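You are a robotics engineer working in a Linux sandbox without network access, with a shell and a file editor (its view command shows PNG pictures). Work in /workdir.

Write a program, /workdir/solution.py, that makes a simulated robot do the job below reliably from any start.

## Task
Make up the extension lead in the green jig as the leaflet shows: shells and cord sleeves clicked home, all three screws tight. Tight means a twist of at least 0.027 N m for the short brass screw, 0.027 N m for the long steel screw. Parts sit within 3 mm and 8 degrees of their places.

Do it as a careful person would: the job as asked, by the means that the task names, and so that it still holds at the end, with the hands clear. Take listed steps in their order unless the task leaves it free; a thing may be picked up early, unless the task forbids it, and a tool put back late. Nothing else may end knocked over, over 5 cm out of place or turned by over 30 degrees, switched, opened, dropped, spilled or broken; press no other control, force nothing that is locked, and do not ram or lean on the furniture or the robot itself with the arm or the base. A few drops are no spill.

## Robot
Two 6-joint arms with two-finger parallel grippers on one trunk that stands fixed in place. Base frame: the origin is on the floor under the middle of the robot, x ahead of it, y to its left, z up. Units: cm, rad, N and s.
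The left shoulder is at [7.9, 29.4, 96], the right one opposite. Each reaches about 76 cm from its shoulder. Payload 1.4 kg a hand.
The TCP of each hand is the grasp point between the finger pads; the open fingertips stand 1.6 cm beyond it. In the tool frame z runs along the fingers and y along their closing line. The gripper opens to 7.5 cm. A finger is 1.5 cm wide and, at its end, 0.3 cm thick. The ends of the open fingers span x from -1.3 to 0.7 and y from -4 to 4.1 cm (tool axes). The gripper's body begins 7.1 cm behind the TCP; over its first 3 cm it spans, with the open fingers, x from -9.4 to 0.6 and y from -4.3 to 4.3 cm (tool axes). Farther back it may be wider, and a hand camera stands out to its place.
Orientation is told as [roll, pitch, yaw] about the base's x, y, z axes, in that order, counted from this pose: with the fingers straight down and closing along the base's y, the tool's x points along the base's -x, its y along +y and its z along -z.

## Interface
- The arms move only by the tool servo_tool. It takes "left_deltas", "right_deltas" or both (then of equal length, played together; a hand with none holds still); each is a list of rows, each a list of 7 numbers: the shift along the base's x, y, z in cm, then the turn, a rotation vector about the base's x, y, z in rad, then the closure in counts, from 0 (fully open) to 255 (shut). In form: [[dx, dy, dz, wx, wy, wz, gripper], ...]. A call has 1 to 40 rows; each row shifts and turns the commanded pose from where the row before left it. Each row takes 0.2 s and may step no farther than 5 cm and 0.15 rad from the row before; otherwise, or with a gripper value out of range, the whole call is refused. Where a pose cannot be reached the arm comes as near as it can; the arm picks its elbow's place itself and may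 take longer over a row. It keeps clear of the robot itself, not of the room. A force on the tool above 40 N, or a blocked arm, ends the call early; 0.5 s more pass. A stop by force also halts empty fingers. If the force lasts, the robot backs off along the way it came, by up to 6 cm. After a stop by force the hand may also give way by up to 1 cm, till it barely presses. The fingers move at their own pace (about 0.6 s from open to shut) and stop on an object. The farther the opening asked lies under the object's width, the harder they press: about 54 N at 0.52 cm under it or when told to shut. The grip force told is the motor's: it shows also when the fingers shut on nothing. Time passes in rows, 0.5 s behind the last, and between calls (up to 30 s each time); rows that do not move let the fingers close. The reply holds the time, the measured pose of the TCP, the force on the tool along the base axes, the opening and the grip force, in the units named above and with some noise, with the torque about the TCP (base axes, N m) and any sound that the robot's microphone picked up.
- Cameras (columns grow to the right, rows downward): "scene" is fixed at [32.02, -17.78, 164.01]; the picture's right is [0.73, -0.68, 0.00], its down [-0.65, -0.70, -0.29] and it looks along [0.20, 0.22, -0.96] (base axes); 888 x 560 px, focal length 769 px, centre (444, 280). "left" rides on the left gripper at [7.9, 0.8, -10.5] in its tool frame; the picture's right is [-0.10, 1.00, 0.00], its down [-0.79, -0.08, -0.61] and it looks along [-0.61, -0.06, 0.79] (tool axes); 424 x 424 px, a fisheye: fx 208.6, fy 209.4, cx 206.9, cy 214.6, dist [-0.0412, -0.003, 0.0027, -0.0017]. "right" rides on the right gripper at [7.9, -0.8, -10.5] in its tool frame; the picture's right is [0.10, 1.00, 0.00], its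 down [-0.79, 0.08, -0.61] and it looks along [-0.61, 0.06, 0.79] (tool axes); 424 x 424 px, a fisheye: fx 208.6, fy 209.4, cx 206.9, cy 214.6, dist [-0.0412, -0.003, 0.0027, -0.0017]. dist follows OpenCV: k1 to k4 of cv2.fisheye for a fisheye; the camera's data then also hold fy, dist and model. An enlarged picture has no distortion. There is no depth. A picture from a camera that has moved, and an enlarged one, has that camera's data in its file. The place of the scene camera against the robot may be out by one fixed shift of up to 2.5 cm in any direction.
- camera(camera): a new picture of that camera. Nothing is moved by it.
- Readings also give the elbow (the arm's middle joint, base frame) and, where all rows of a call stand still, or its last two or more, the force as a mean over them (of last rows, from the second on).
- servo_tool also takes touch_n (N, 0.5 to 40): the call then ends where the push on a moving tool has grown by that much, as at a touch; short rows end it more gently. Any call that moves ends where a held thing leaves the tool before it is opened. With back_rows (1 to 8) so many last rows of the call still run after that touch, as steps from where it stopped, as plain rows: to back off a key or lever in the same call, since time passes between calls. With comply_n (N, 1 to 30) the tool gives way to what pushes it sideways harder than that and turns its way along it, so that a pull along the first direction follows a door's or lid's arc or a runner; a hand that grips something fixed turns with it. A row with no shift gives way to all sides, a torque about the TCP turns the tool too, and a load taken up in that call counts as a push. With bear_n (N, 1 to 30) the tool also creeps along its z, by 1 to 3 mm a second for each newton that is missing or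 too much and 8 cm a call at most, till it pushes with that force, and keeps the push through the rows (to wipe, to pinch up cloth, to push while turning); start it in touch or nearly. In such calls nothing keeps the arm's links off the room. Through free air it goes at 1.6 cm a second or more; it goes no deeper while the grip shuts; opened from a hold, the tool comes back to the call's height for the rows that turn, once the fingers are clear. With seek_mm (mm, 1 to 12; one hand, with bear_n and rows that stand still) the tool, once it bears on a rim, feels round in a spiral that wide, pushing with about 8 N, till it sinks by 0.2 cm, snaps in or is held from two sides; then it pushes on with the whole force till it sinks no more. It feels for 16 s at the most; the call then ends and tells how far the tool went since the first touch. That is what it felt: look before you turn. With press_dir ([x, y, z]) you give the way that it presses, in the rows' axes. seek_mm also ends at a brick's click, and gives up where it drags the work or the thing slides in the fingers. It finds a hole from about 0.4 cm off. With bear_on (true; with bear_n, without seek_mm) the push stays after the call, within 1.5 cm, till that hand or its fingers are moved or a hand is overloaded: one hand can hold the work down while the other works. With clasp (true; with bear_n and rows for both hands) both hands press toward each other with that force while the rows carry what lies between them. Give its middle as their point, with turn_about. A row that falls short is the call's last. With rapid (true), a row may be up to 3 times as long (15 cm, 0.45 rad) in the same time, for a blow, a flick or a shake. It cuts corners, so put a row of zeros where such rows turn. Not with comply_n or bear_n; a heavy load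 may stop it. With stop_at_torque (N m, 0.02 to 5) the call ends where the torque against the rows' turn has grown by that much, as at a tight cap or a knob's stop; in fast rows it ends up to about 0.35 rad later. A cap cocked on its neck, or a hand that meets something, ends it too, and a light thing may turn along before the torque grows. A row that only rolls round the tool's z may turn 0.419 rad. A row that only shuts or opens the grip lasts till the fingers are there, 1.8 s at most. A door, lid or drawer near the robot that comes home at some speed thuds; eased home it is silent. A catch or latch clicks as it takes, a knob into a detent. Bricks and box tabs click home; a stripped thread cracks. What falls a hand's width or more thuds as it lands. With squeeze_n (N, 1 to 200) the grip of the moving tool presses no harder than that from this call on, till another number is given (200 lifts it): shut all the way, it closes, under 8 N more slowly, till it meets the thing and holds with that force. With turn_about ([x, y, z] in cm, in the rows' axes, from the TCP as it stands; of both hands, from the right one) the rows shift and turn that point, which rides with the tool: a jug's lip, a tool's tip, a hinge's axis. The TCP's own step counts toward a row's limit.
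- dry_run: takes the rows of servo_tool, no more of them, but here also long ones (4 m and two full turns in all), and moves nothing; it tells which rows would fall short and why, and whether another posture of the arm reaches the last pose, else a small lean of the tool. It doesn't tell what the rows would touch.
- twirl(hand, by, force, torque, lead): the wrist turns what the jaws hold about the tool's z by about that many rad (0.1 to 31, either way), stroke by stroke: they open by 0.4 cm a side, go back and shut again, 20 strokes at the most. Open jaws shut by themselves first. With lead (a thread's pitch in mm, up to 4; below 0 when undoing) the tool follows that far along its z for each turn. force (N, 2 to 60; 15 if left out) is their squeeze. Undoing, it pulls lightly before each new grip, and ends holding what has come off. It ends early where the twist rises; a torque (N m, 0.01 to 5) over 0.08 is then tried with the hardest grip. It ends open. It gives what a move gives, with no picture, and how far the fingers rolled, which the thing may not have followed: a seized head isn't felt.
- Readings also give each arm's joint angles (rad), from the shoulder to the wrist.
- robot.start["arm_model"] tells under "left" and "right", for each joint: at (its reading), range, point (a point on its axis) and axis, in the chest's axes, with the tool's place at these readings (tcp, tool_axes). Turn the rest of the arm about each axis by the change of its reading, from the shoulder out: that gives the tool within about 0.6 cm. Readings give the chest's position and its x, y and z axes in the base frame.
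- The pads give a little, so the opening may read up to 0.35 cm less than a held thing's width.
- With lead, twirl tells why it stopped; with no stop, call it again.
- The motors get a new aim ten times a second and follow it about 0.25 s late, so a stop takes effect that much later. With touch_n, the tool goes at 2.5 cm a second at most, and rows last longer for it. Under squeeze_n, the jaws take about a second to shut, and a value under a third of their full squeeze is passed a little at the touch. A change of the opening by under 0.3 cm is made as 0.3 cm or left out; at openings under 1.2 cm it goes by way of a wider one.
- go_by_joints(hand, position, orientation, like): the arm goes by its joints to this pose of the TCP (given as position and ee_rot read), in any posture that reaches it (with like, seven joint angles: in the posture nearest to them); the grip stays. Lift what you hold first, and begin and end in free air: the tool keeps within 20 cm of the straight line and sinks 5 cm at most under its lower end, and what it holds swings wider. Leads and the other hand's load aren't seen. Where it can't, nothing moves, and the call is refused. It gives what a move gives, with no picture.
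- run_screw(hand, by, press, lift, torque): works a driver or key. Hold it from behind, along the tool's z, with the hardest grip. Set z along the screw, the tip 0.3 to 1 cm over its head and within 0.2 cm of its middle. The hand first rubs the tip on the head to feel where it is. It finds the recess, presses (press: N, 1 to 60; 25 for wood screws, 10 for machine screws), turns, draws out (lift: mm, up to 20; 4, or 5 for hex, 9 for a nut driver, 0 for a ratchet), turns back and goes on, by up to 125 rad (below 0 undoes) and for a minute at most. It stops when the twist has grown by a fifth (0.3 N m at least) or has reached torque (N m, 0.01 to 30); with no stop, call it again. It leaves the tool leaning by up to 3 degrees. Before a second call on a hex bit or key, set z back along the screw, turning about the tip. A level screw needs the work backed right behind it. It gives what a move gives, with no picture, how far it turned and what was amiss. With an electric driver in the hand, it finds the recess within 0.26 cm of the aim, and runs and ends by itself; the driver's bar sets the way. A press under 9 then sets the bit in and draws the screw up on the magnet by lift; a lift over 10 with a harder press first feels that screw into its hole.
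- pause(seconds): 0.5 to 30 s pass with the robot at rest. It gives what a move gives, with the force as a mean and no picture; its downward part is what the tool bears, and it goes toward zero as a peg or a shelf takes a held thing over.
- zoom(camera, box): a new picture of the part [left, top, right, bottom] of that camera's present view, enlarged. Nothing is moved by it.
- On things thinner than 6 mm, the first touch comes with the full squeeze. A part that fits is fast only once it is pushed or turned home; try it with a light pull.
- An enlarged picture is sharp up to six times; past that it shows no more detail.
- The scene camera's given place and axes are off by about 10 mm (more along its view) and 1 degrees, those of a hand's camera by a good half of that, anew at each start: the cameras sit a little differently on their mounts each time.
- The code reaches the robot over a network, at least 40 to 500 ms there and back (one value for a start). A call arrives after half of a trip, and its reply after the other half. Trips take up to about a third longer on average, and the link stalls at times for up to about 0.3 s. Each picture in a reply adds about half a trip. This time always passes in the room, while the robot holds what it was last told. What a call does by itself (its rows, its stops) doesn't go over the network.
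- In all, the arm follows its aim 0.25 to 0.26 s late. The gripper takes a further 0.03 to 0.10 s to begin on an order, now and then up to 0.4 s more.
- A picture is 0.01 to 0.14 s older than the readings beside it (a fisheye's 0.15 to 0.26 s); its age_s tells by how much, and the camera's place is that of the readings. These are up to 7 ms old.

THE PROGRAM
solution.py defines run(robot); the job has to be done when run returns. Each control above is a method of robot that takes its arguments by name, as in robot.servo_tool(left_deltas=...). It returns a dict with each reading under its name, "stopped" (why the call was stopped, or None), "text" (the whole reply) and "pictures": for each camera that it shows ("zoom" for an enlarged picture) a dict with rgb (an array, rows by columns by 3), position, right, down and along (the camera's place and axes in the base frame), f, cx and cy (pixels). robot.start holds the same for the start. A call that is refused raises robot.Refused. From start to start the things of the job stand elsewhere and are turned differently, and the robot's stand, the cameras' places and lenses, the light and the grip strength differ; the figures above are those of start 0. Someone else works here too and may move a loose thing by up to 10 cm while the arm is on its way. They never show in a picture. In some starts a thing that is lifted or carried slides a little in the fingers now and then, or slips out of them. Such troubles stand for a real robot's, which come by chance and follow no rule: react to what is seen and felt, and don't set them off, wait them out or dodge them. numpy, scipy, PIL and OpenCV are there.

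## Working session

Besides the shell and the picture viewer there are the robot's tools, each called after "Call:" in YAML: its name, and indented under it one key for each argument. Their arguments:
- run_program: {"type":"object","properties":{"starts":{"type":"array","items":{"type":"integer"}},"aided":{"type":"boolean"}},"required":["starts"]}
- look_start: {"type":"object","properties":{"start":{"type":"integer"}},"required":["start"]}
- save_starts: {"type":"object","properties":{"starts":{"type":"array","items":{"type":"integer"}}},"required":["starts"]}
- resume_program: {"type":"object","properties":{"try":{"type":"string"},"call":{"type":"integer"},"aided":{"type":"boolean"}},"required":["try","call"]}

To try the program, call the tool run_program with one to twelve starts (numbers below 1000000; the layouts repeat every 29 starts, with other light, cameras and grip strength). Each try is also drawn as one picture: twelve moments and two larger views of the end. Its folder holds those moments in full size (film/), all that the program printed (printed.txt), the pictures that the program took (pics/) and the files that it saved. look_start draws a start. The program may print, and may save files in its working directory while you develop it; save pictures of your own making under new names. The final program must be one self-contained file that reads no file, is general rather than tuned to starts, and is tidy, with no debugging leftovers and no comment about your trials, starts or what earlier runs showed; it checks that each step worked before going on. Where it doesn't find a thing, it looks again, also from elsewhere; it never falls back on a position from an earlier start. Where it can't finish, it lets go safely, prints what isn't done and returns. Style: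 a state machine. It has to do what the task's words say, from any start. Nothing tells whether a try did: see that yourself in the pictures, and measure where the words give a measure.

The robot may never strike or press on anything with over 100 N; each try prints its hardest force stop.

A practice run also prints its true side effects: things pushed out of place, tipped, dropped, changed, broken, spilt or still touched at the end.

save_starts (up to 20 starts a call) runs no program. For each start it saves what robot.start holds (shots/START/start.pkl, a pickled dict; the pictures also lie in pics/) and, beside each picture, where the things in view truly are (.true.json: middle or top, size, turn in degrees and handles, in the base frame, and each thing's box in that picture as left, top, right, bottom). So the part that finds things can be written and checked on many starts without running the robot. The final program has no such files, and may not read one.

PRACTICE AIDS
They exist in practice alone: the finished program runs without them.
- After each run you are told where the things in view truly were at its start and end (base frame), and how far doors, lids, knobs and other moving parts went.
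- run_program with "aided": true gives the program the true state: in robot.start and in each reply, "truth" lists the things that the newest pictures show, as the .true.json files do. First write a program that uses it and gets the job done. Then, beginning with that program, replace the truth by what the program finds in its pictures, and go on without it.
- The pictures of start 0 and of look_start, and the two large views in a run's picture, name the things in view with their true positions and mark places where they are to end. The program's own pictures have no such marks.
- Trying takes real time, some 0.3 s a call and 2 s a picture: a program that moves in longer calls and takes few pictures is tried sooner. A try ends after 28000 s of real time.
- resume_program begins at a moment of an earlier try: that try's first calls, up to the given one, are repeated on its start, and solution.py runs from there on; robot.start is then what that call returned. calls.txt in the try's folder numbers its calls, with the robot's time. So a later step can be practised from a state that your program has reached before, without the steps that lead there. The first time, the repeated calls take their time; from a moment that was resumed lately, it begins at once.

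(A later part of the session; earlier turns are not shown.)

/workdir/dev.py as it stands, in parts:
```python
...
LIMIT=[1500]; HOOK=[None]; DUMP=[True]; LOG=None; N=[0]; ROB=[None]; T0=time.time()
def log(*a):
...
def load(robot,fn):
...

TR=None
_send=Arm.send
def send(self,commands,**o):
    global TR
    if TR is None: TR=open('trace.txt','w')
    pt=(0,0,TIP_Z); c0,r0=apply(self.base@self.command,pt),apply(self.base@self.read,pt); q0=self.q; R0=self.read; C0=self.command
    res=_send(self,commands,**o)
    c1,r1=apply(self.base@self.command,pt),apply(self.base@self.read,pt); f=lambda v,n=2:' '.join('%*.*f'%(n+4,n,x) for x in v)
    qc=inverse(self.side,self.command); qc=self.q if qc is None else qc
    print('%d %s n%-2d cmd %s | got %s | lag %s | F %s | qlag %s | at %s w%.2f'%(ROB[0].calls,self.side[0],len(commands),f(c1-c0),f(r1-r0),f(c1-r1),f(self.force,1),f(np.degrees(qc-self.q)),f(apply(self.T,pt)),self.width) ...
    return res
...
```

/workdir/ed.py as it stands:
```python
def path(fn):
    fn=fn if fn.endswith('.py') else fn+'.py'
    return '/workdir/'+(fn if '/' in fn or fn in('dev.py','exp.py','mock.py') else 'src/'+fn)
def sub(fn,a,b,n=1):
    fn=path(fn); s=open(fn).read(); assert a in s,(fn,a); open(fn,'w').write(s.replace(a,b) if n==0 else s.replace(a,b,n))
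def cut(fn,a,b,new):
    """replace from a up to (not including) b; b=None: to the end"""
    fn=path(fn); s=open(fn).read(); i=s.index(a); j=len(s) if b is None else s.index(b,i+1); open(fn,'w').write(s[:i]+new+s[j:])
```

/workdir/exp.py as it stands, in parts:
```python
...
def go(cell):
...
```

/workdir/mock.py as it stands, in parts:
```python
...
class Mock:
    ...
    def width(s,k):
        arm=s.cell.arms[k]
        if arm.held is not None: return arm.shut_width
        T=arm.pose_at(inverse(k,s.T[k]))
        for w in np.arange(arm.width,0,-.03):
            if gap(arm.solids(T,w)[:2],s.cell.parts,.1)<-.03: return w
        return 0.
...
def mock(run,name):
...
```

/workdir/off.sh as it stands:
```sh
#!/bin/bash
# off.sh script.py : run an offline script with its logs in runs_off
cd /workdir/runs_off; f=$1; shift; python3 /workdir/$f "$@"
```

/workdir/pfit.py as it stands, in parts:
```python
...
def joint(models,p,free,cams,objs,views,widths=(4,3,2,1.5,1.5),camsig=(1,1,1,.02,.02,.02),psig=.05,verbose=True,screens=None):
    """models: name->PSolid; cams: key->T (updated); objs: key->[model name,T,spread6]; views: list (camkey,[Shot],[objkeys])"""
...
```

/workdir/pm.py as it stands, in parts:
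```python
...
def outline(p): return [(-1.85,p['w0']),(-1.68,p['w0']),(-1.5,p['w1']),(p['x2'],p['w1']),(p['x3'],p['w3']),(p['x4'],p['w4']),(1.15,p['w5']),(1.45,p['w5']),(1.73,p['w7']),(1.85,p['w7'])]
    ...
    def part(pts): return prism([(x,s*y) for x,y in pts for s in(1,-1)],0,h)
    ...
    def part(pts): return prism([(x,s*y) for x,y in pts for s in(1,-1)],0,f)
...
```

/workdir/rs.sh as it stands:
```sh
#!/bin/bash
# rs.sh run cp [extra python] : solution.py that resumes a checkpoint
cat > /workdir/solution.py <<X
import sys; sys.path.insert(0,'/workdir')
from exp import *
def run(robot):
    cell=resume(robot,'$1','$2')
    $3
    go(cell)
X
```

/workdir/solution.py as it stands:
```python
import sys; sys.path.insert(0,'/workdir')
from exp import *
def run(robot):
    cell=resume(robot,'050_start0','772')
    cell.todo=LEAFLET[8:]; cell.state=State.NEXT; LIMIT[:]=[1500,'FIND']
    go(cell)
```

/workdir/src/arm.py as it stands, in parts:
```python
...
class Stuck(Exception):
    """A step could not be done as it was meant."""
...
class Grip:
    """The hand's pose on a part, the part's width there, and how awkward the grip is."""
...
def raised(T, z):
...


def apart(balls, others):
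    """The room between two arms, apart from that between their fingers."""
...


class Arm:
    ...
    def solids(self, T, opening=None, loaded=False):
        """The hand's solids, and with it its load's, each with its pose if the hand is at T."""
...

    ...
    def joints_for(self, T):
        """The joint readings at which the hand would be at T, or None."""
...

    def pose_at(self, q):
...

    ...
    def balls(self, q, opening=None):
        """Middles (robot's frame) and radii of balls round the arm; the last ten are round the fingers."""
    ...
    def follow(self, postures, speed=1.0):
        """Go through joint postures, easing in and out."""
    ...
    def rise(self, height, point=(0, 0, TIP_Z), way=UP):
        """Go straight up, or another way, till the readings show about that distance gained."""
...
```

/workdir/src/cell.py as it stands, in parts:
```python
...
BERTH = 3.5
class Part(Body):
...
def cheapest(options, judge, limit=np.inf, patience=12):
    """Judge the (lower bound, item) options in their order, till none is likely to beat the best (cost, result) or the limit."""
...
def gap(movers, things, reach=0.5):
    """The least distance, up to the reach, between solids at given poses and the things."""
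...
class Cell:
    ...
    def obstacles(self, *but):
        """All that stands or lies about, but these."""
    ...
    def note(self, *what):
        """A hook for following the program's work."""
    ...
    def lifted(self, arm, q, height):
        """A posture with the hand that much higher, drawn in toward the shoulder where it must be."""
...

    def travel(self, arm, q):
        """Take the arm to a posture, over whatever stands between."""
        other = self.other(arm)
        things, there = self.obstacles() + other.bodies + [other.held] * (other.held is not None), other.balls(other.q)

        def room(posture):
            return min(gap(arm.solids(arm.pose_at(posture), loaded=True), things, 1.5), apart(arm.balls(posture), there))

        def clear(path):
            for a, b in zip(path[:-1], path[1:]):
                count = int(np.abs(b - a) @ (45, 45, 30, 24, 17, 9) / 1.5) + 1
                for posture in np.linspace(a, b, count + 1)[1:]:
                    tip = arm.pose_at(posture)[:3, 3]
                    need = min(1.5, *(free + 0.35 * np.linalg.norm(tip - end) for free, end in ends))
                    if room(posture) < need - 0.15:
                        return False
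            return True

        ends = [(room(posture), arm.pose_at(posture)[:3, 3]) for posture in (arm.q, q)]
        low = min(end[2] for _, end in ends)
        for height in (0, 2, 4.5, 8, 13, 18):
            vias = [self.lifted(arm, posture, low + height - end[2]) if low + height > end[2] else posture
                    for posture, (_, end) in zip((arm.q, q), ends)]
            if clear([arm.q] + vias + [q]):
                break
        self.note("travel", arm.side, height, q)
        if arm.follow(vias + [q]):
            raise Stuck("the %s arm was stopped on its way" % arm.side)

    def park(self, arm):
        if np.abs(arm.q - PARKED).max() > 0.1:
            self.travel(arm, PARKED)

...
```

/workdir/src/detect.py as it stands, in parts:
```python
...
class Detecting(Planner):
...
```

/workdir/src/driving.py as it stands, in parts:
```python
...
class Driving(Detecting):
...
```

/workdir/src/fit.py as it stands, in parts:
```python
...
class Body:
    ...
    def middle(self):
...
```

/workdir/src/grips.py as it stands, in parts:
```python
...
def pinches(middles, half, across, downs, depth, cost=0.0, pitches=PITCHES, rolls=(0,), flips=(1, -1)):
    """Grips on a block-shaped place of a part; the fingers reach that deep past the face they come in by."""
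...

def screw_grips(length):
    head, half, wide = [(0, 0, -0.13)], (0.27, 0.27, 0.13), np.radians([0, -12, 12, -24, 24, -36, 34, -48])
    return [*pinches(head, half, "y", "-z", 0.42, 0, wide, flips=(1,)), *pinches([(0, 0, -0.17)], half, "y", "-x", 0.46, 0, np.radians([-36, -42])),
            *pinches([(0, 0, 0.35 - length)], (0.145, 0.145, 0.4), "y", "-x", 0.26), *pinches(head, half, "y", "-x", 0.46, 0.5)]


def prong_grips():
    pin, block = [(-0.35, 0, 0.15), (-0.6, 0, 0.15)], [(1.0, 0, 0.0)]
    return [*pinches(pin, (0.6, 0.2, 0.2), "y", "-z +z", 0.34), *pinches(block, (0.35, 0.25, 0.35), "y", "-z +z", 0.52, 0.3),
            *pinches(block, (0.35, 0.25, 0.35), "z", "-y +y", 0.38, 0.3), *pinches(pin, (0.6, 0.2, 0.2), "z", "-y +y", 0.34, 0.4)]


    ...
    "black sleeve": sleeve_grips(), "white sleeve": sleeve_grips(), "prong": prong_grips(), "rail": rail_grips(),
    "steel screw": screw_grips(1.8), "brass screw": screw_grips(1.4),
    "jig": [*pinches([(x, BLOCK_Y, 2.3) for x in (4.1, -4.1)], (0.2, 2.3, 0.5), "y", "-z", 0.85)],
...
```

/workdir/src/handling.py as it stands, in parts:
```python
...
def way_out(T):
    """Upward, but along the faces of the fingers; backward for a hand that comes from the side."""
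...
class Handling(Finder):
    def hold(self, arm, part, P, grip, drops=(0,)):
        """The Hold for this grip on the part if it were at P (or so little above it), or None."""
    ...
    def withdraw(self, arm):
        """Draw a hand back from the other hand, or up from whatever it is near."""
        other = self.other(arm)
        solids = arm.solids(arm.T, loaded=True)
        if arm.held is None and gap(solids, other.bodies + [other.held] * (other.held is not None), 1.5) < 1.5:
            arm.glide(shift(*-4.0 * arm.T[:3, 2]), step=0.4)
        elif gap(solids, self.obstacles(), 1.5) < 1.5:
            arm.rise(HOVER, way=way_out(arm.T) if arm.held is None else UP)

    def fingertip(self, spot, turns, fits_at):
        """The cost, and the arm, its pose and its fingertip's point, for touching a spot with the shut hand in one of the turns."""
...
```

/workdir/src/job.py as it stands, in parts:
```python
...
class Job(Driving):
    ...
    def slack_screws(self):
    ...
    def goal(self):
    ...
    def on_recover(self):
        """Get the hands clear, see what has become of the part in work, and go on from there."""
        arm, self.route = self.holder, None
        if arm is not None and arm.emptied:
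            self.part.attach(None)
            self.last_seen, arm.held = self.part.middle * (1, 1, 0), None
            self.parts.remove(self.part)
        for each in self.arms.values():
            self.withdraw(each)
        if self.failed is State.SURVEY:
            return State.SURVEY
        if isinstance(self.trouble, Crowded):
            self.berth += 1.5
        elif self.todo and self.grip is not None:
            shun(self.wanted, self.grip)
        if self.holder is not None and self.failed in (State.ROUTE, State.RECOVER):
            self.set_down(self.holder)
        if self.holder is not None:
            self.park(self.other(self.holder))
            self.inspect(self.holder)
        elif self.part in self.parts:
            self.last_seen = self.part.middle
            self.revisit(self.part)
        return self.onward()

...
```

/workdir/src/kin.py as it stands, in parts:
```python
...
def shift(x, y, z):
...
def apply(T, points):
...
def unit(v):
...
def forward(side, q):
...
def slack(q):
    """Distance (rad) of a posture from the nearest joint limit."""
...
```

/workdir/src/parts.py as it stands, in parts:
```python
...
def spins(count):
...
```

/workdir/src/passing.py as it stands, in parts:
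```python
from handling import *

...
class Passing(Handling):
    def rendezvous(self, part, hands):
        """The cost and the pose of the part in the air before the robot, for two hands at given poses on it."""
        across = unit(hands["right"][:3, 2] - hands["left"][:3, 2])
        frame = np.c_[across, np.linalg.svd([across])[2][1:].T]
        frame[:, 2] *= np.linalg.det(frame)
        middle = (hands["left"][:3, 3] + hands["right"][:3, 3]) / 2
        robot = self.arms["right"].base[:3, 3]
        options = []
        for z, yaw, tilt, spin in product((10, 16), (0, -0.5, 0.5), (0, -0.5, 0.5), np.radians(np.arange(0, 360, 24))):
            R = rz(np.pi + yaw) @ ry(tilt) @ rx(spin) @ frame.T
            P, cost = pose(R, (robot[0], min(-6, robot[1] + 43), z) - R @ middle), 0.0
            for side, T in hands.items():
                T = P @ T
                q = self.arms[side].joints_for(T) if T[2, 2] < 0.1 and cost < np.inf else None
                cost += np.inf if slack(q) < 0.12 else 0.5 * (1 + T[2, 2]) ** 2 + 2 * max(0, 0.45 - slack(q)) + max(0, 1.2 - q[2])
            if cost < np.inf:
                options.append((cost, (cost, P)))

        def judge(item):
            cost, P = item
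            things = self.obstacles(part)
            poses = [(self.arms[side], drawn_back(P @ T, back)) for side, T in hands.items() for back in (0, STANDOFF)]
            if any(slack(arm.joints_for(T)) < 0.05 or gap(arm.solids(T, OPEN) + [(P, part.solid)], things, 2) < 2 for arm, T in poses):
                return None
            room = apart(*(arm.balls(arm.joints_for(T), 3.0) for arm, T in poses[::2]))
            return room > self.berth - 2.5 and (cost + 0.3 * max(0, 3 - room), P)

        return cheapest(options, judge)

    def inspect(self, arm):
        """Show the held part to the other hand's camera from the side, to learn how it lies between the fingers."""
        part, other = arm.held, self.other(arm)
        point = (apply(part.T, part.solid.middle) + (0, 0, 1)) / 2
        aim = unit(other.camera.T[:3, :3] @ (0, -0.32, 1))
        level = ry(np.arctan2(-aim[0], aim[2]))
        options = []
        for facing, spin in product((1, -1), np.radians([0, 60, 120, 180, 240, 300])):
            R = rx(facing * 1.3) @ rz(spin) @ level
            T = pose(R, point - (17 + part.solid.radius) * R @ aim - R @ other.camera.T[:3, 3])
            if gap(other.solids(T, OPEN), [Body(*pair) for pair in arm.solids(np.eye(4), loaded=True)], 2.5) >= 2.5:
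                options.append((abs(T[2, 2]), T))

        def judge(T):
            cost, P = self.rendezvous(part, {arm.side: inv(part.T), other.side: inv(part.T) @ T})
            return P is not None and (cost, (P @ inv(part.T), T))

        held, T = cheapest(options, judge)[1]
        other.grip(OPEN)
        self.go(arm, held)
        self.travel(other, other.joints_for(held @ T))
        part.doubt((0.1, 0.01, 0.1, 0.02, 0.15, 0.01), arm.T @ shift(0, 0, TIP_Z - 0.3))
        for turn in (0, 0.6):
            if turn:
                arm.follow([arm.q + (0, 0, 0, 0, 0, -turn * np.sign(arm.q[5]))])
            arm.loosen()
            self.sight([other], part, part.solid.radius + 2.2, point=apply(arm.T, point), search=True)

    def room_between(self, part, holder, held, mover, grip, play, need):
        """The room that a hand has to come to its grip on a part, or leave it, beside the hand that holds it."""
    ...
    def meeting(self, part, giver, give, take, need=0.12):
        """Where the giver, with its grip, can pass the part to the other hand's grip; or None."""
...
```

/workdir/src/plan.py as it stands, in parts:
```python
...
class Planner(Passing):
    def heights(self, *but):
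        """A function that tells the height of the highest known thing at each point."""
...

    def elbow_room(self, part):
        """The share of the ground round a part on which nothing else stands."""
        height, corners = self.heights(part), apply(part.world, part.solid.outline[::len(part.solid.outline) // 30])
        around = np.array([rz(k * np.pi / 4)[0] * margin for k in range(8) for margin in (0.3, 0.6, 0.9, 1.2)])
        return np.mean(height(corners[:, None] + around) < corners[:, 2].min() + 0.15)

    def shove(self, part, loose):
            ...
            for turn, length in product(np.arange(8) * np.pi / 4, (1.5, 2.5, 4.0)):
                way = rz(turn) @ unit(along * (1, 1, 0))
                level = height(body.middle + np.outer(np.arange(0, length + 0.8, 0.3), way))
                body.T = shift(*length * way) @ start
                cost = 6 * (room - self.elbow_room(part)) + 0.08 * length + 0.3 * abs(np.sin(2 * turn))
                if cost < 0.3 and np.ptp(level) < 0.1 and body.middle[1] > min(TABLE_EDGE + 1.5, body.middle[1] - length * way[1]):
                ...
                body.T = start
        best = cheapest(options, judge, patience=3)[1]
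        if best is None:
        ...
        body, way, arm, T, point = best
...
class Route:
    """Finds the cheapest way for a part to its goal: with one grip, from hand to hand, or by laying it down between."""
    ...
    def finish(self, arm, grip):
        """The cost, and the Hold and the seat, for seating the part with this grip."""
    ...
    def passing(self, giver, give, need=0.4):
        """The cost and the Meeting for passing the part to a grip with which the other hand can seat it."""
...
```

```bash
cd /workdir; awk '($1>=1060 && $1<=1069)||($1>=1190 && $1<=1197)' runs/059_start0/trace.txt | sed -E 's/ +/ /g' | cut -d'|' -f1,2,6; cat > t10.py <<'X'
from exp import *
class R: 
    start={}; Refused=Exception
for cp in (1067,1084,1194,1195):
    cell=load(R(),'/workdir/runs/059_start0/cp_%d.pkl'%cp); l,r=cell.arms['left'],cell.arms['right']
    A,B=l.balls(l.q),r.balls(r.q); room=np.linalg.norm(A[0][:,None]-B[0],axis=2)-A[1][:,None]-B[1]; room[-10:,-10:]=99
    i,j=np.unravel_index(room.argmin(),room.shape)
    print(cp,'apart %.2f'%room.min(),i,j,'gap %.2f'%gap(l.solids(l.T),r.bodies,10),l.q.round(2),r.q.round(2),l.width,r.width,cell.berth)
X
./off.sh t10.py; grep -n "meet the other" runs/059_start0/calls.txt | head -3; sed -n 1,3p runs/059_start0/calls.txt | cut -c1-200
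```

```text
1060 l n26 cmd 19.22 3.50 5.27 | got 19.29 3.64 5.74 | at -8.13 -8.19 7.57 w0.47 
1061 r n31 cmd 6.63 18.28 -2.34 | got 6.63 18.26 -2.02 | at -3.90 -7.53 10.08 w7.47 
1063 l n11 cmd -1.62 1.34 -1.36 | got -1.64 1.26 -1.68 | at -9.86 -7.06 5.84 w0.47 
1065 r n19 cmd 27.39 -11.53 11.36 | got 27.18 -11.36 11.21 | at 22.51 -18.56 20.77 w7.47 
1066 l n23 cmd -9.95 -0.61 -3.80 | got -9.80 -0.38 -3.28 | at -19.85 -7.43 2.86 w0.47 
1068 r n19 cmd 30.84 2.95 -9.94 | got 30.74 2.92 -9.76 | at 22.68 -18.71 21.35 w7.47 
1069 r n2 cmd 0.00 0.00 0.00 | got 0.00 0.00 0.00 | at 22.68 -18.71 21.35 w7.47 
1190 l n2 cmd 0.00 0.00 0.00 | got 0.02 0.20 -0.09 | at -21.66 -6.57 0.22 w0.17 
1191 l n10 cmd 0.00 0.00 3.50 | got -0.06 -0.33 2.82 | at -21.70 -6.88 3.02 w0.17 
1192 r n2 cmd 0.00 0.00 0.00 | got -0.02 -0.03 0.01 | at -16.97 -29.68 13.07 w7.47 
1193 l n20 cmd 13.61 -1.14 3.94 | got 13.62 -0.96 4.25 | at -8.03 -8.20 7.23 w0.17 
1067 apart 2.29 3 15 gap 6.79 [-0.54  0.86  1.47  0.84  0.09 -1.63] [ 1.07  0.3   1.23  1.26 -0.6  -0.75] 0.47 7.47 3.5
1084 apart 2.62 3 15 gap 6.93 [-0.53  0.84  1.49  0.83  0.08 -1.67] [ 1.07  0.32  1.18  1.29 -0.61 -0.75] 0.47 7.47 5.0
1194 apart 0.99 0 16 gap 10.00 [-0.36  0.88  1.44  0.46 -0.76  0.27] [ 1.38  0.41  1.39  0.94 -0.78 -0.95] 0.17 7.47 6.5
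1195 apart 0.96 0 16 gap 10.00 [-0.36  0.88  1.44  0.46 -0.76  0.27] [ 1.38  0.41  1.39  0.94 -0.78 -0.96] 0.17 7.47 8.0
1 2.9 s servo_tool
2 4.2 s servo_tool
3 4.4 s zoom
```

```bash
cd /workdir; python3 - <<'X'
from ed import *
cut('cell','    def travel(self','    def park(self','''    def rooms(self, arm):
        """A function that tells a posture's room to the things round the hand, and to the other arm."""
        other = self.other(arm)
        things, there = self.obstacles() + other.bodies + [other.held] * (other.held is not None), other.balls(other.q)
        return lambda q: np.array([gap(arm.solids(arm.pose_at(q), loaded=True), things, 1.5), apart(arm.balls(q), there)])

    def ways(self, arm, q):
        """Postures to pass on the way to one: ever higher over the board, then more and more round about."""
        levels, random = [arm.pose_at(end)[2, 3] for end in (arm.q, q)], np.random.default_rng(0)

        def over(height):
            return [self.lifted(arm, end, max(0, min(levels) + height - z)) for end, z in zip((arm.q, q), levels)]

        yield from map(over, (0, 2, 4.5, 8, 13, 18))
        for k in range(120):
            first, last = over((0, 2, 6)[k % 3])
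            via = np.mean([first, last] + [PARKED] * (k % 4), axis=0) + random.normal(0, 0.1 + k / 300, 6)
            if slack(via) > 0.1 and 0.8 < via[2] < 2.1 and forward(arm.side, via)[0, 3] > 22:
                yield [first, via, last]

    def travel(self, arm, q):
        """Take the arm to a posture, over whatever stands between and round the other arm."""
        room, best = self.rooms(arm), (np.inf, None)
        ends = [(room(posture), arm.pose_at(posture)[:3, 3]) for posture in (arm.q, q)]

        def shortfall(path):
            worst = 0.0
            for a, b in zip(path[:-1], path[1:]):
                count = int(np.abs(b - a) @ (45, 45, 30, 24, 17, 9) / 1.5) + 1
                for posture in np.linspace(a, b, count + 1)[1:]:
                    tip = arm.pose_at(posture)[:3, 3]
                    need = np.min([(1.5, self.berth)] + [free + np.linalg.norm(tip - end) * np.array([0.35, 0.2]) for free, end in ends], axis=0)
                    worst = max(worst, ((need - room(posture)) * (1, 0.3)).max())
                    if worst >= best[0]:
                        return worst
            return worst

        for vias in self.ways(arm, q):
            best = min(best, (shortfall([arm.q] + vias + [q]), vias), key=lambda way: way[0])
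            if best[0] < 0.15:
                break
        self.note("travel" if best[0] < 0.15 and len(best[1]) == 2 else "detour", arm.side, best[0], len(best[1]), ends[0][0], ends[1][0])
        if arm.follow(best[1] + [q]):
            raise Stuck("the %s arm was stopped on its way" % arm.side)

    def make_room(self, arm):
        """Move an arm away from the other, joint by joint."""
        room, path = self.rooms(arm), [arm.q]
        while len(path) < 8 and room(path[-1])[1] < self.berth:
            steps = [path[-1] + sign * step for step in np.diag([0.04, 0.04, 0.06, 0.08, 0.1, 0.15]) for sign in (1, -1, 0)]
            path.append(max((q for q in steps if slack(q) >= min(0.03, slack(arm.q))), key=lambda q: room(q) @ (5, 1)))
        if len(path) > 1:
            arm.follow(path[1:])

''')
sub('handling','''            arm.rise(HOVER, way=way_out(arm.T) if arm.held is None else UP)
''','''            arm.rise(HOVER, way=way_out(arm.T) if arm.held is None else UP)
        self.make_room(arm)
''')
sub('passing','def rendezvous(self, part, hands):','def rendezvous(self, part, hands, wide=None):')
sub('passing','arm.balls(arm.joints_for(T), 3.0) for arm, T in poses[::2]','arm.balls(arm.joints_for(T), OPEN if arm is wide else 3.0) for arm, T in poses[::2]')
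sub('passing','other.side: inv(part.T) @ T})','other.side: inv(part.T) @ T}, other)')
sub('passing','''        held, T = cheapest(options, judge)[1]
''','''        best = cheapest(options, judge)[1]
        if best is None:
            raise Stuck("the %s cannot be shown to the other hand" % part.kind)
        held, T = best
''')
sub('job','self.berth += 1.5','self.berth = min(self.berth + 1, BERTH + 2)')
sub('dev.py','''    res=_send(self,commands,**o)
''','''    try: res=_send(self,commands,**o)
    except Stuck as e: print(ROB[0].calls,self.side[0],'EXC',e,self.q.round(2),file=TR,flush=True); raise
''')
X
sed -n '/def lifted/,/return q$/p' src/cell.py; ls runs/059_start0/cp_1*; ./rs.sh 059_start0 1039 "LIMIT[:]=[1500,'FIND']"
```

```text
    def lifted(self, arm, q, height):
        """A posture with the hand that much higher, drawn in toward the shoulder where it must be."""
        T = raised(forward(arm.side, q), height)
        inward = -rz(q[0])[:, 0]
        for pull in np.arange(0, 12, 0.5):
            higher = inverse(arm.side, shift(*pull * inward) @ T)
            if higher is not None and higher[2] > min(q[2], 0.5):
                return np.clip(higher, Q_LOW + 0.01, Q_HIGH - 0.01)
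        return q
runs/059_start0/cp_1005.pkl
runs/059_start0/cp_1039.pkl
runs/059_start0/cp_1058.pkl
runs/059_start0/cp_1067.pkl
runs/059_start0/cp_1074.pkl
runs/059_start0/cp_1084.pkl
runs/059_start0/cp_1091.pkl
runs/059_start0/cp_1119.pkl
runs/059_start0/cp_1140.pkl
runs/059_start0/cp_1174.pkl
runs/059_start0/cp_1191.pkl
runs/059_start0/cp_1194.pkl
runs/059_start0/cp_1195.pkl
runs/059_start0/cp_1196.pkl
runs/059_start0/cp_1197.pkl
runs/059_start0/cp_1198.pkl
runs/059_start0/cp_1199.pkl
```

```bash
cd /workdir; python3 - <<'X'
from ed import *
sub('cell','''return [self.lifted(arm, end, max(0, min(levels) + height - z)) for end, z in zip((arm.q, q), levels)]''','''return [self.lifted(arm, end, min(levels) + height - z) if min(levels) + height > z else end for end, z in zip((arm.q, q), levels)]''')
X
cat > t6.py <<'X'
# kinematic dry run of the job from a checkpoint: t6.py run cp [python]
from mock import *
run=sys.argv[1]; old=mock(run,sys.argv[2]); cell=Job.__new__(Job); cell.__dict__.update(old.__dict__); old.robot.r.cell=cell
for a in cell.arms.values(): a.__dict__.setdefault('clicks',0)
for p in cell.parts: p.__dict__.setdefault('turns',0.); p.snaps=2
for k,v in dict(berth=BERTH,grip=None,failed=None,jig_home=None,stowed=True,trouble=None,todo=list(LEAFLET),seated=[],tight=[],part=None,route=None,how=None,troubles=0,state=State.NEXT).items(): cell.__dict__.setdefault(k,v)
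cell.todo=LEAFLET[len(cell.seated):]; cell.berth=BERTH
Driving.stands_firm=lambda s:True
_roll=Arm.roll
Arm.roll=lambda s,a,*b,**k:(_roll(s,a,*b,**k),a<0 and cell.slack_screws[0].turns>5.5)[1]
Detecting.revisit=lambda s,p:None
LIMIT[:]=[600,"FIND"]
exec(sys.argv[3] if len(sys.argv)>3 else '')
go(cell)
print(os.popen("grep -E '%s' log.txt | grep -vE '== (CHECK|NEXT|ROUTE|SEAT|PICK)' | sed -E 's/ +/ /g' | cut -c1-130"%os.environ.get('P','==|route|step|trouble|shove|detour')).read())
X
time python3 t6.py 059_start0 1194 2>&1 | tail -60
```

```text
Not done (the fingers cannot get at the brass screw): brass screw not fitted, steel screw not tight, steel screw not tight.
[1194 0s] == RECOVER steel screw real 0 cpu 3
[1207 30s] route steel screw 1.68
[1227 69s] step PASS 1.504 True
[1227 69s] == PASS steel screw real 11 cpu 14
[1253 122s] step SEAT 0.106 True
[1271 154s] route brass screw inf
[1271 154s] == SHOVE brass screw real 15 cpu 17
[1271 154s] shove brass screw [0.168 2.745 0. ] left [-0.976 0.06 -0.208] [ 0.208 -0.013 -0.978]
[1288 181s] route brass screw inf
[1288 181s] == SHOVE brass screw real 21 cpu 23
[1288 181s] shove brass screw [0.107 1.747 0. ] left [-0.976 0.06 0.208] [-0.208 0.013 -0.978]
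[1289 182s] detour left 0.0 3 [ 0.577 12.412] [0.769 7.181]
[1303 207s] route brass screw inf
[1303 207s] == SHOVE brass screw real 25 cpu 28
[1303 207s] trouble the fingers cannot get at the brass screw
[1303 207s] == RECOVER brass screw real 29 cpu 31
[1304 209s] route brass screw inf
[1304 209s] == SHOVE brass screw real 29 cpu 31
[1304 209s] trouble the fingers cannot get at the brass screw
[1304 209s] == RECOVER brass screw real 32 cpu 35
[1305 212s] route brass screw inf
[1305 212s] == SHOVE brass screw real 33 cpu 35
[1305 212s] trouble the fingers cannot get at the brass screw
[1305 212s] == RECOVER brass screw real 36 cpu 38
[1305 212s] route brass screw inf
[1305 212s] == SHOVE brass screw real 36 cpu 39
[1305 212s] trouble the fingers cannot get at the brass screw
[1305 212s] == FINISH brass screw real 36 cpu 39

real	0m39.283s
user	0m38.773s
sys	0m0.435s
```

```bash
cd /workdir; cat > t10.py <<'X'
from mock import *
cell=mock('059_start0','1039')
part=[p for p in cell.parts if p.kind=='brass screw'][0]
cell.parts=[p for p in cell.parts if p.kind!='steel screw']; cell.todo=LEAFLET[-1:]
r=Route(cell,part,cell.goal()); G=GRIPS['brass screw']
for arm in cell.arms.values():
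    print(arm.side,'finish',[(k,round(r.finish(arm,g)[0],2)) for k,g in enumerate(G) if r.finish(arm,g)[0]<99])
print(len(G)); 
for k,g in enumerate(G): print(k,g.T[:3,3].round(2),g.T[:3,2].round(2),g.T[:3,0].round(2),round(g.cost,2),[round(r.passing(a,g)[0],2) for a in cell.arms.values()])
X
python3 t10.py
```

```text
left finish [(7, np.float64(0.15))]
right finish [(2, np.float64(0.58)), (3, np.float64(0.19)), (4, np.float64(0.31)), (5, np.float64(0.04)), (6, np.float64(0.23)), (7, np.float64(0.0))]
40
0 [0.04 0.   1.18] [ 0.  0. -1.] [-1.  0.  0.] 0.02 [inf, inf]
1 [-0.14  0.    1.26] [ 0.21  0.   -0.98] [-0.98  0.   -0.21] 0.14 [inf, inf]
2 [0.19 0.   1.24] [-0.21  0.   -0.98] [-0.98  0.    0.21] 0.02 [inf, inf]
3 [-0.24  0.    1.26] [ 0.41  0.   -0.91] [-0.91  0.   -0.41] 0.4 [inf, inf]
4 [0.22 0.   1.22] [-0.41  0.   -0.91] [-0.91  0.    0.41] 0.15 [inf, inf]
5 [-0.47  0.    1.19] [ 0.59  0.   -0.81] [-0.81  0.   -0.59] 0.8 [inf, inf]
6 [0.31 0.   1.16] [-0.56  0.   -0.83] [-0.83  0.    0.56] 0.37 [inf, inf]
7 [-0.7   0.    1.08] [ 0.74  0.   -0.67] [-0.67  0.   -0.74] 1.32 [inf, inf]
8 [1.42 0.   0.31] [-0.81  0.   -0.59] [-0.59  0.    0.81] 0.8 [inf, inf]
9 [1.36 0.   0.42] [-0.74  0.   -0.67] [-0.67  0.    0.74] 1.04 [inf, inf]
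10 [ 1.42  0.   -0.65] [-0.81  0.    0.59] [-0.59  0.   -0.81] 0.8 [inf, inf]
11 [ 1.36  0.   -0.76] [-0.74  0.    0.67] [-0.67  0.   -0.74] 1.04 [inf, inf]
12 [ 1.48  0.   -1.11] [-1.  0.  0.] [0. 0. 1.] 0.02 [inf, inf]
13 [ 1.56  0.   -1.07] [-0.98  0.   -0.21] [-0.21  0.    0.98] 0.14 [inf, inf]
14 [ 1.54  0.   -1.13] [-0.98  0.    0.21] [0.21 0.   0.98] 0.02 [inf, inf]
15 [ 1.57  0.   -0.87] [-0.91  0.   -0.41] [-0.41  0.    0.91] 0.4 [inf, inf]
16 [ 1.53  0.   -1.28] [-0.91  0.    0.41] [0.41 0.   0.91] 0.15 [inf, inf]
17 [ 1.51  0.   -0.64] [-0.83  0.   -0.56] [-0.56  0.    0.83] 0.72 [inf, inf]
18 [ 1.46  0.   -1.38] [-0.83  0.    0.56] [0.56 0.   0.83] 0.37 [inf, inf]
19 [ 1.48  0.   -0.99] [-1.  0.  0.] [ 0.  0. -1.] 0.02 [inf, inf]
20 [ 1.56  0.   -1.03] [-0.98  0.    0.21] [-0.21  0.   -0.98] 0.14 [inf, inf]
21 [ 1.54  0.   -0.97] [-0.98  0.   -0.21] [ 0.21  0.   -0.98] 0.02 [inf, inf]
22 [ 1.57  0.   -1.23] [-0.91  0.    0.41] [-0.41  0.   -0.91] 0.4 [inf, inf]
23 [ 1.53  0.   -0.82] [-0.91  0.   -0.41] [ 0.41  0.   -0.91] 0.15 [inf, inf]
24 [ 1.51  0.   -1.46] [-0.83  0.    0.56] [-0.56  0.   -0.83] 0.72 [inf, inf]
25 [ 1.46  0.   -0.72] [-0.83  0.   -0.56] [ 0.56  0.   -0.83] 0.37 [inf, inf]
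26 [ 1.41  0.   -0.16] [-1.  0.  0.] [0. 0. 1.] 0.52 [inf, inf]
27 [1.49 0.   0.06] [-0.98  0.   -0.21] [-0.21  0.    0.98] 0.64 [inf, inf]
28 [ 1.47  0.   -0.36] [-0.98  0.    0.21] [0.21 0.   0.98] 0.52 [inf, inf]
29 [1.49 0.   0.13] [-0.91  0.   -0.41] [-0.41  0.    0.91] 0.9 [inf, inf]
30 [ 1.45  0.   -0.35] [-0.91  0.    0.41] [0.41 0.   0.91] 0.65 [inf, inf]
31 [1.44 0.   0.31] [-0.83  0.   -0.56] [-0.56  0.    0.83] 1.22 [inf, inf]
32 [ 1.39  0.   -0.45] [-0.83  0.    0.56] [0.56 0.   0.83] 0.87 [inf, inf]
33 [ 1.41  0.   -0.1 ] [-1.  0.  0.] [ 0.  0. -1.] 0.52 [inf, inf]
34 [ 1.49  0.   -0.32] [-0.98  0.    0.21] [-0.21  0.   -0.98] 0.64 [inf, inf]
35 [1.47 0.   0.1 ] [-0.98  0.   -0.21] [ 0.21  0.   -0.98] 0.52 [inf, inf]
36 [ 1.49  0.   -0.39] [-0.91  0.    0.41] [-0.41  0.   -0.91] 0.9 [inf, inf]
37 [1.45 0.   0.09] [-0.91  0.   -0.41] [ 0.41  0.   -0.91] 0.65 [inf, inf]
38 [ 1.44  0.   -0.57] [-0.83  0.    0.56] [-0.56  0.   -0.83] 1.22 [inf, inf]
39 [1.39 0.   0.19] [-0.83  0.   -0.56] [ 0.56  0.   -0.83] 0.87 [inf, inf]
```

```bash
cd /workdir; cat > t10.py <<'X'
from mock import *
cell=mock('059_start0','1039'); l,r=cell.arms['left'],cell.arms['right']
half,wide=(0.27, 0.27, 0.13), np.radians([0, -12, 12, -24, 24, -36, 34, -48])
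for kind,length,depth,mid in (('steel screw',1.8,.42,-1.45),('brass screw',1.4,.42,-1.05),('brass screw',1.4,.35,-1.2),('brass screw',1.4,.35,-1.32)):
    part=Part(kind,np.eye(4))
    takes=list(pinches([(0,0,-.13)], half, "y", "-z", depth, 0, wide, flips=(1,))); gives=list(pinches([(0, 0, mid)], (0.145, 0.145, 0.4), "y", "-x", 0.26))
    print(kind,depth,mid)
    for k,g in enumerate(gives[:5]):
        best=max((min(cell.room_between(part,l,g,r,Grip(S@t.T,t.width),.35,.05),cell.room_between(part,r,Grip(S@t.T,t.width),l,g,.35,.05)),i,j) for i,t in enumerate(takes[:7]) for j,S in enumerate(spins(8)))
        tips=apply(g.T,[(x,0,z) for x,z in FINGER_OUTLINE[1:4]])
        print('  ',k,np.round(best,2),tips[:,[0,2]].round(2).tolist())
X
python3 t10.py
```

```text
steel screw 0.42 -1.45
   0 [0.45 1.   0.  ] [[0.03, -0.81], [-0.12, -0.97], [-0.12, -1.96]]
   1 [0.72 1.   0.  ] [[-0.01, -1.08], [-0.11, -1.27], [0.09, -2.24]]
   2 [0.24 3.   0.  ] [[0.26, -0.54], [0.09, -0.67], [-0.11, -1.64]]
   3 [0.7 4.  4. ] [[-0.05, -1.22], [-0.12, -1.42], [0.29, -2.33]]
   4 [0.25 3.   0.  ] [[0.48, -0.45], [0.29, -0.54], [-0.12, -1.44]]
brass screw 0.42 -1.05
   0 [0.07 4.   6.  ] [[0.03, -0.41], [-0.12, -0.57], [-0.12, -1.56]]
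   1 [0.33 1.   0.  ] [[-0.01, -0.68], [-0.11, -0.87], [0.09, -1.84]]
   2 [0. 6. 7.] [[0.26, -0.14], [0.09, -0.27], [-0.11, -1.24]]
   3 [0.38 3.   0.  ] [[-0.05, -0.82], [-0.12, -1.02], [0.29, -1.93]]
   4 [0. 6. 7.] [[0.48, -0.05], [0.29, -0.14], [-0.12, -1.04]]
brass screw 0.35 -1.2
   0 [0.27 1.   0.  ] [[0.03, -0.56], [-0.12, -0.72], [-0.12, -1.71]]
   1 [0.53 1.   0.  ] [[-0.01, -0.83], [-0.11, -1.02], [0.09, -1.99]]
   2 [0.08 5.   0.  ] [[0.26, -0.29], [0.09, -0.42], [-0.11, -1.39]]
   3 [0.57 3.   0.  ] [[-0.05, -0.97], [-0.12, -1.17], [0.29, -2.08]]
   4 [0.09 5.   0.  ] [[0.48, -0.2], [0.29, -0.29], [-0.12, -1.19]]
brass screw 0.35 -1.32
   0 [0.38 1.   0.  ] [[0.03, -0.68], [-0.12, -0.84], [-0.12, -1.83]]
   1 [0.64 1.   0.  ] [[-0.01, -0.95], [-0.11, -1.14], [0.09, -2.11]]
   2 [0.19 4.   2.  ] [[0.26, -0.41], [0.09, -0.54], [-0.11, -1.51]]
   3 [0.67 3.   0.  ] [[-0.05, -1.09], [-0.12, -1.29], [0.29, -2.2]]
   4 [0.19 5.   0.  ] [[0.48, -0.32], [0.29, -0.41], [-0.12, -1.31]]
```

```bash
cd /workdir; python3 - <<'X'
from ed import *
cut('grips','def screw_grips','def prong_grips','''def screw_grips(shank, depth):
    head, half, wide = [(0, 0, -0.13)], (0.27, 0.27, 0.13), np.radians([0, -12, 12, -24, 24, -36, 34, -48])
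    return [*pinches(head, half, "y", "-z", depth, 0, wide, flips=(1,)), *pinches([(0, 0, -0.17)], half, "y", "-x", 0.46, 0, np.radians([-36, -42])),
            *pinches([(0, 0, -shank)], (0.145, 0.145, 0.4), "y", "-x", 0.26), *pinches(head, half, "y", "-x", 0.46, 0.5)]


''')
sub('grips','screw_grips(1.8), "brass screw": screw_grips(1.4)','screw_grips(1.45, 0.42), "brass screw": screw_grips(1.17, 0.38)')
X
time python3 t6.py 059_start0 1194 2>&1 | tail -60
```

```text
Not done (the fingers cannot get at the brass screw): brass screw not fitted, steel screw not tight, steel screw not tight.
[1194 0s] == RECOVER steel screw real 0 cpu 3
[1207 30s] route steel screw 1.68
[1227 69s] step PASS 1.504 True
[1227 69s] == PASS steel screw real 8 cpu 11
[1253 122s] step SEAT 0.106 True
[1271 154s] route brass screw inf
[1271 154s] == SHOVE brass screw real 11 cpu 14
[1271 154s] shove brass screw [0.168 2.745 0. ] left [-0.976 0.06 -0.208] [ 0.208 -0.013 -0.978]
[1288 181s] route brass screw inf
[1288 181s] == SHOVE brass screw real 18 cpu 21
[1288 181s] shove brass screw [0.107 1.747 0. ] left [-0.976 0.06 0.208] [-0.208 0.013 -0.978]
[1289 182s] detour left 0.0 3 [ 0.577 12.412] [0.769 7.181]
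[1303 207s] route brass screw inf
[1303 207s] == SHOVE brass screw real 23 cpu 26
[1303 207s] trouble the fingers cannot get at the brass screw
[1303 207s] == RECOVER brass screw real 26 cpu 29
[1304 209s] route brass screw inf
[1304 209s] == SHOVE brass screw real 26 cpu 29
[1304 209s] trouble the fingers cannot get at the brass screw
[1304 209s] == RECOVER brass screw real 30 cpu 33
[1305 212s] route brass screw inf
[1305 212s] == SHOVE brass screw real 30 cpu 33
[1305 212s] trouble the fingers cannot get at the brass screw
[1305 212s] == RECOVER brass screw real 34 cpu 37
[1305 212s] route brass screw inf
[1305 212s] == SHOVE brass screw real 34 cpu 37
[1305 212s] trouble the fingers cannot get at the brass screw
[1305 212s] == FINISH brass screw real 34 cpu 37

real	0m37.918s
user	0m37.458s
sys	0m0.421s
```

```bash
cd /workdir; cat > t10.py <<'X'
from mock import *
cell=mock('059_start0','1039'); l,rr=cell.arms['left'],cell.arms['right']
part=[p for p in cell.parts if p.kind=='brass screw'][0]
cell.parts=[p for p in cell.parts if p.kind!='steel screw']; cell.todo=LEAFLET[-1:]
r=Route(cell,part,cell.goal()); G=GRIPS['brass screw']
print('finish',[(k,round(float(r.finish(rr,g)[0]),2)) for k,g in enumerate(G) if r.finish(rr,g)[0]<99])
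for k in range(12,19): print(k,[round(float(r.passing(a,G[k])[0]),2) for a in cell.arms.values()],end='; ')
print()
for k in (13,15):
  for t in range(1,8):
    print(k,t,[(round(float(cell.room_between(part,l,G[k],rr,Grip(S@G[t].T,.54),.35,.05)),2),(cell.meeting(part,l,G[k],Grip(S@G[t].T,.54),.2) is not None)*1) for S in spins(8)])
X
python3 t10.py
```

```text
finish [(2, 0.59), (3, 0.19), (4, 0.31), (5, 0.04), (6, 0.24), (7, 0.0)]
12 [inf, inf]; 13 [2.19, 3.2]; 14 [inf, inf]; 15 [2.09, 3.06]; 16 [inf, inf]; 17 [2.47, 3.13]; 18 [inf, inf]; 
13 1 [(0.47, 1), (0.33, 1), (0.22, 1), (0.24, 0), (0.0, 0), (0.24, 1), (0.22, 1), (0.33, 1)]
13 2 [(0.0, 0), (0.24, 1), (0.21, 0), (0.32, 0), (0.47, 1), (0.32, 1), (0.21, 1), (0.24, 1)]
13 3 [(0.43, 1), (0.31, 1), (0.26, 0), (0.27, 0), (0.0, 0), (0.27, 1), (0.26, 1), (0.31, 1)]
13 4 [(0.0, 0), (0.28, 1), (0.27, 0), (0.28, 0), (0.41, 1), (0.28, 1), (0.27, 1), (0.28, 1)]
13 5 [(0.4, 1), (0.28, 1), (0.24, 1), (0.27, 0), (0.0, 0), (0.27, 1), (0.24, 1), (0.28, 1)]
13 6 [(0.0, 0), (0.19, 0), (0.21, 0), (0.25, 0), (0.35, 1), (0.25, 1), (0.21, 1), (0.19, 0)]
13 7 [(0.41, 1), (0.28, 1), (0.25, 1), (0.27, 0), (0.0, 0), (0.27, 1), (0.25, 0), (0.28, 1)]
15 1 [(0.0, 0), (0.0, 0), (0.12, 0), (0.15, 0), (0.0, 0), (0.15, 0), (0.12, 0), (0.2, 1)]
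15 2 [(0.0, 0), (0.0, 0), (0.11, 0), (0.2, 0), (0.38, 1), (0.2, 0), (0.11, 0), (0.15, 0)]
15 3 [(0.52, 1), (0.0, 0), (0.17, 0), (0.21, 0), (0.0, 0), (0.21, 1), (0.17, 0), (0.24, 0)]
15 4 [(0.0, 0), (0.0, 0), (0.18, 0), (0.21, 0), (0.48, 1), (0.21, 1), (0.18, 0), (0.06, 0)]
15 5 [(0.47, 1), (0.22, 1), (0.15, 0), (0.2, 0), (0.0, 0), (0.0, 0), (0.15, 0), (0.22, 1)]
15 6 [(0.0, 0), (0.0, 0), (0.11, 0), (0.17, 0), (0.4, 1), (0.17, 0), (0.11, 0), (0.0, 0)]
15 7 [(0.46, 1), (0.22, 1), (0.17, 0), (0.21, 0), (0.0, 0), (0.0, 0), (0.17, 0), (0.22, 1)]
```

```bash
cd /workdir; python3 - <<'X'
from ed import *
cut('plan','    def elbow_room','        best = cheapest(options, judge, patience=3)','''    def cramp(self, part):
        """A cost for what stands round a part, and for there being no hold on it."""
        height, corners = self.heights(part), apply(part.world, part.solid.outline[::len(part.solid.outline) // 30])
        around = np.array([rz(k * np.pi / 4)[0] * margin for k in range(8) for margin in (0.3, 0.6, 0.9, 1.2)])
        held = any(self.hold(arm, part, part.world, grip, PICK_DROPS[-1:]) for arm, grip in product(self.arms.values(), GRIPS[part.kind]))
        return 6 * np.mean(height(corners[:, None] + around) > corners[:, 2].min() + 0.15) + 1.5 * (not held)

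    def shove(self, part, loose):
        """Push a part, or a loose one beside it, along the ground till there is more room round it; tells which it pushed."""
        def judge(item):
            cost, body, way, steps = item
            things, points = self.obstacles(body), apply(body.world, body.solid.outline)

            def fits_at(arm, T):
                room = min(gap(arm.solids(raised(T, z), 0.0), things + [body], 0.2) for z in (0.15, 0.8))
                return room > 0.03 and min(room, *(gap(arm.solids(step @ T, 0.0), things, 0.2) for step in steps[2::2]))

            back = np.r_[body.middle[:2], height(body.middle) + 0.06] + way * ((points - body.middle) @ way).min()
            turns = np.arctan2(way[1], way[0]) + np.radians([90, 180, 270])
            for aside, behind in product((0, 0.3, -0.3, 0.55, -0.55), (0.55, 0.9)):
                extra, how = self.fingertip(back + aside * np.cross(UP, way) - behind * way, turns, fits_at)
                if how is not None:
                    return cost + 0.3 * extra + 0.5 * abs(aside), (body, way * (steps[-1][:3, 3] @ way + behind - 0.3), *how)
            return None

        options, height = [], self.heights(*loose)
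        for body in (b for b in loose if b is part or gap([(part.world, part.solid)], [b], 1.0) < 1.0):
            start, things = body.T, self.obstacles(body)
            along = start[:3, 2] if "screw" in body.kind else start[:3, 0]
            for turn, length in product(np.arange(8) * np.pi / 4, (1.5, 2.7, 4.2)):
                way = rz(turn) @ unit(along * (1, 1, 0))
                steps = [shift(*t * way + 0.12 * UP) for t in np.arange(0, length + 0.1, 0.3)]
                rooms = [gap([(step @ start, body.solid)], things, 0.1) for step in steps]
                track = body.middle + np.outer(np.arange(0, length + 0.8, 0.3), way)
                if min(rooms) > rooms[0] - 0.03 and np.ptp(height(track)) < 0.1 and track[-1, 1] > min(TABLE_EDGE + 1, track[0, 1]):
                    body.T = shift(*length * way) @ start
                    cost = self.cramp(part) + 0.08 * length + 0.3 * abs(np.sin(2 * turn))
                    options.append((cost, (cost, body, way, steps)))
                    body.T = start
''')
X
time python3 t6.py 059_start0 1194 2>&1 | tail -60
```

```text
Not done (the fingers missed the jig): steel screw not tight, steel screw not tight, brass screw not tight.
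[1194 0s] == RECOVER steel screw real 0 cpu 3
[1207 30s] route steel screw 1.68
[1227 69s] step PASS 1.504 True
[1227 69s] == PASS steel screw real 9 cpu 12
[1253 122s] step SEAT 0.106 True
[1271 154s] route brass screw inf
[1271 154s] == SHOVE brass screw real 12 cpu 14
[1271 154s] shove brass screw [-0.107 -1.747 0. ] left [-0.976 0.06 -0.208] [ 0.208 -0.013 -0.978]
[1272 156s] detour left 0.0 3 [1.5 8.549] [ 0.371 13.037]
[1286 177s] route brass screw inf
[1286 177s] == SHOVE brass screw real 17 cpu 20
[1286 177s] shove brass screw [ 1.747 -0.107 0. ] left [ 0.976 -0.06 -0.208] [-0.208 0.013 -0.978]
[1302 207s] route brass screw 3.327
[1303 209s] detour left 0.0 3 [1.5 8.565] [ 0.329 13.398]
[1325 257s] step PASS 2.478 True
[1325 257s] == PASS brass screw real 35 cpu 37
[1351 309s] step SEAT 0.037 True
[1369 336s] == DRAG real 37 cpu 39
[1384 362s] trouble the fingers missed the jig
[1384 362s] == RECOVER real 38 cpu 41
[1385 365s] == DRAG real 38 cpu 41
[1399 382s] trouble the fingers missed the jig
[1399 382s] == RECOVER real 38 cpu 41
[1400 385s] == DRAG real 38 cpu 41
[1414 403s] trouble the fingers missed the jig
[1414 403s] == RECOVER real 39 cpu 41
[1415 405s] == DRAG real 39 cpu 41
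[1429 423s] trouble the fingers missed the jig
[1429 423s] == RECOVER real 39 cpu 42
[1430 425s] == DRAG real 39 cpu 42
[1444 443s] trouble the fingers missed the jig
[1444 443s] == RECOVER real 40 cpu 42
[1445 446s] == DRAG real 40 cpu 42
[1459 463s] trouble the fingers missed the jig
[1459 463s] == RECOVER real 40 cpu 43
[1460 466s] == DRAG real 40 cpu 43
[1474 483s] trouble the fingers missed the jig
[1474 483s] == RECOVER real 40 cpu 43
[1475 486s] == DRAG real 40 cpu 43
[1489 504s] trouble the fingers missed the jig
[1489 504s] == RECOVER real 41 cpu 43
[1490 506s] == DRAG real 41 cpu 44
[1504 524s] trouble the fingers missed the jig
[1504 524s] == FINISH real 41 cpu 44

real	0m44.739s
user	0m44.149s
sys	0m0.471s
```

```bash
cd /workdir; sed -i 's/s.cell.parts,.1)<-.03/s.cell.parts+[s.cell.jig],.1)<-.03/' mock.py; time python3 t6.py 059_start0 1194 2>&1 | tail -32 | grep -v SHOVE
```

```text
[1968 1186s] trouble the steel screw does not come tight
[1968 1186s] == RECOVER real 83 cpu 86
[1976 1210s] == FETCH real 84 cpu 87
[1976 1210s] == TIGHTEN real 84 cpu 87
[2241 1564s] trouble the steel screw does not come tight
[2241 1564s] == RECOVER real 87 cpu 90
[2249 1588s] == FETCH real 89 cpu 92
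[2249 1588s] == TIGHTEN real 89 cpu 92
[2514 1948s] trouble the steel screw does not come tight
[2514 1948s] == RECOVER real 93 cpu 96
[2522 1972s] == FETCH real 94 cpu 97
[2522 1972s] == TIGHTEN real 94 cpu 97
[2787 2326s] trouble the steel screw does not come tight
[2787 2326s] == RECOVER real 97 cpu 100
[2795 2350s] == FETCH real 99 cpu 102
[2795 2350s] == TIGHTEN real 99 cpu 102
[3060 2704s] trouble the steel screw does not come tight
[3060 2704s] == RECOVER real 102 cpu 105
[3068 2728s] == FETCH real 103 cpu 106
[3068 2728s] == TIGHTEN real 103 cpu 106
[3333 3082s] trouble the steel screw does not come tight
[3333 3082s] == RECOVER real 106 cpu 109
[3341 3106s] == FETCH real 107 cpu 110
[3341 3106s] == TIGHTEN real 107 cpu 110
[3606 3460s] trouble the steel screw does not come tight
[3606 3460s] == RECOVER real 111 cpu 114
[3614 3484s] == FETCH real 113 cpu 116
[3614 3484s] == TIGHTEN real 113 cpu 116
[3879 3844s] trouble the steel screw does not come tight
[3879 3844s] == FINISH real 116 cpu 119
[3892 3876s] detour right 0.72 3 [ 0.301 19.717] [ 1.5 49.326]

real	2m6.357s
user	2m5.497s
sys	0m0.704s
```

```bash
cd /workdir; grep -E "==|landed|stroke|detour|taken|shut" runs_off/log.txt | sed -n '/DRAG/,$p' | sed -E 's/ +/ /g' | cut -c1-140 | head -24
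```

```text
[1369 336s] == DRAG real 41 cpu 44
[1382 358s] shut [-0.001 -0.012 -0.012 0. 0. 0. ] 4.53 4.6 0.0
[1393 377s] == NEXT real 42 cpu 45
[1393 377s] == FETCH real 42 cpu 45
[1394 378s] detour left 0.203 3 [ 1.5 12.89] [ 1.15 30.57]
[1407 405s] shut [ 0.097 -0.008 -0.063 0. 0.001 0. ] 1.9 1.9 0.0
[1427 438s] taken [ 0.001 0.004 -0.038 -0. -0.001 -0. ] 1.59 1.66 0.0
[1429 443s] == TIGHTEN real 74 cpu 77
[1442 468s] landed [ 0.452 -1.103 -1.649] [0. 0. 0.]
[1452 481s] landed [ 0.449 -1.11 -1.649] [0. 0. 0.]
[1462 494s] landed [ 0.45 -1.11 -1.649] [0. 0. 0.]
[1472 507s] landed [ 0.45 -1.11 -1.649] [0. 0. 0.]
[1482 521s] landed [ 0.45 -1.11 -1.65] [0. 0. 0.]
[1492 534s] landed [ 0.451 -1.109 -1.65 ] [0. 0. 0.]
[1502 547s] landed [ 0.451 -1.109 -1.65 ] [0. 0. 0.]
[1512 560s] landed [ 0.451 -1.109 -1.65 ] [0. 0. 0.]
[1522 573s] landed [ 0.452 -1.109 -1.65 ] [0. 0. 0.]
[1532 587s] landed [ 0.452 -1.109 -1.651] [0. 0. 0.]
[1542 600s] landed [ 0.452 -1.109 -1.651] [0. 0. 0.]
[1552 613s] landed [ 0.452 -1.109 -1.651] [0. 0. 0.]
[1562 626s] landed [ 0.453 -1.108 -1.651] [0. 0. 0.]
[1572 639s] landed [ 0.453 -1.108 -1.651] [0. 0. 0.]
[1582 653s] landed [ 0.453 -1.108 -1.652] [0. 0. 0.]
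[1592 666s] landed [ 0.454 -1.108 -1.652] [0. 0. 0.]
```

```bash
cd /workdir; ./rs.sh 059_start0 1039 "LIMIT[:]=[1500,'FIND']"
```

```text
(no output)
```

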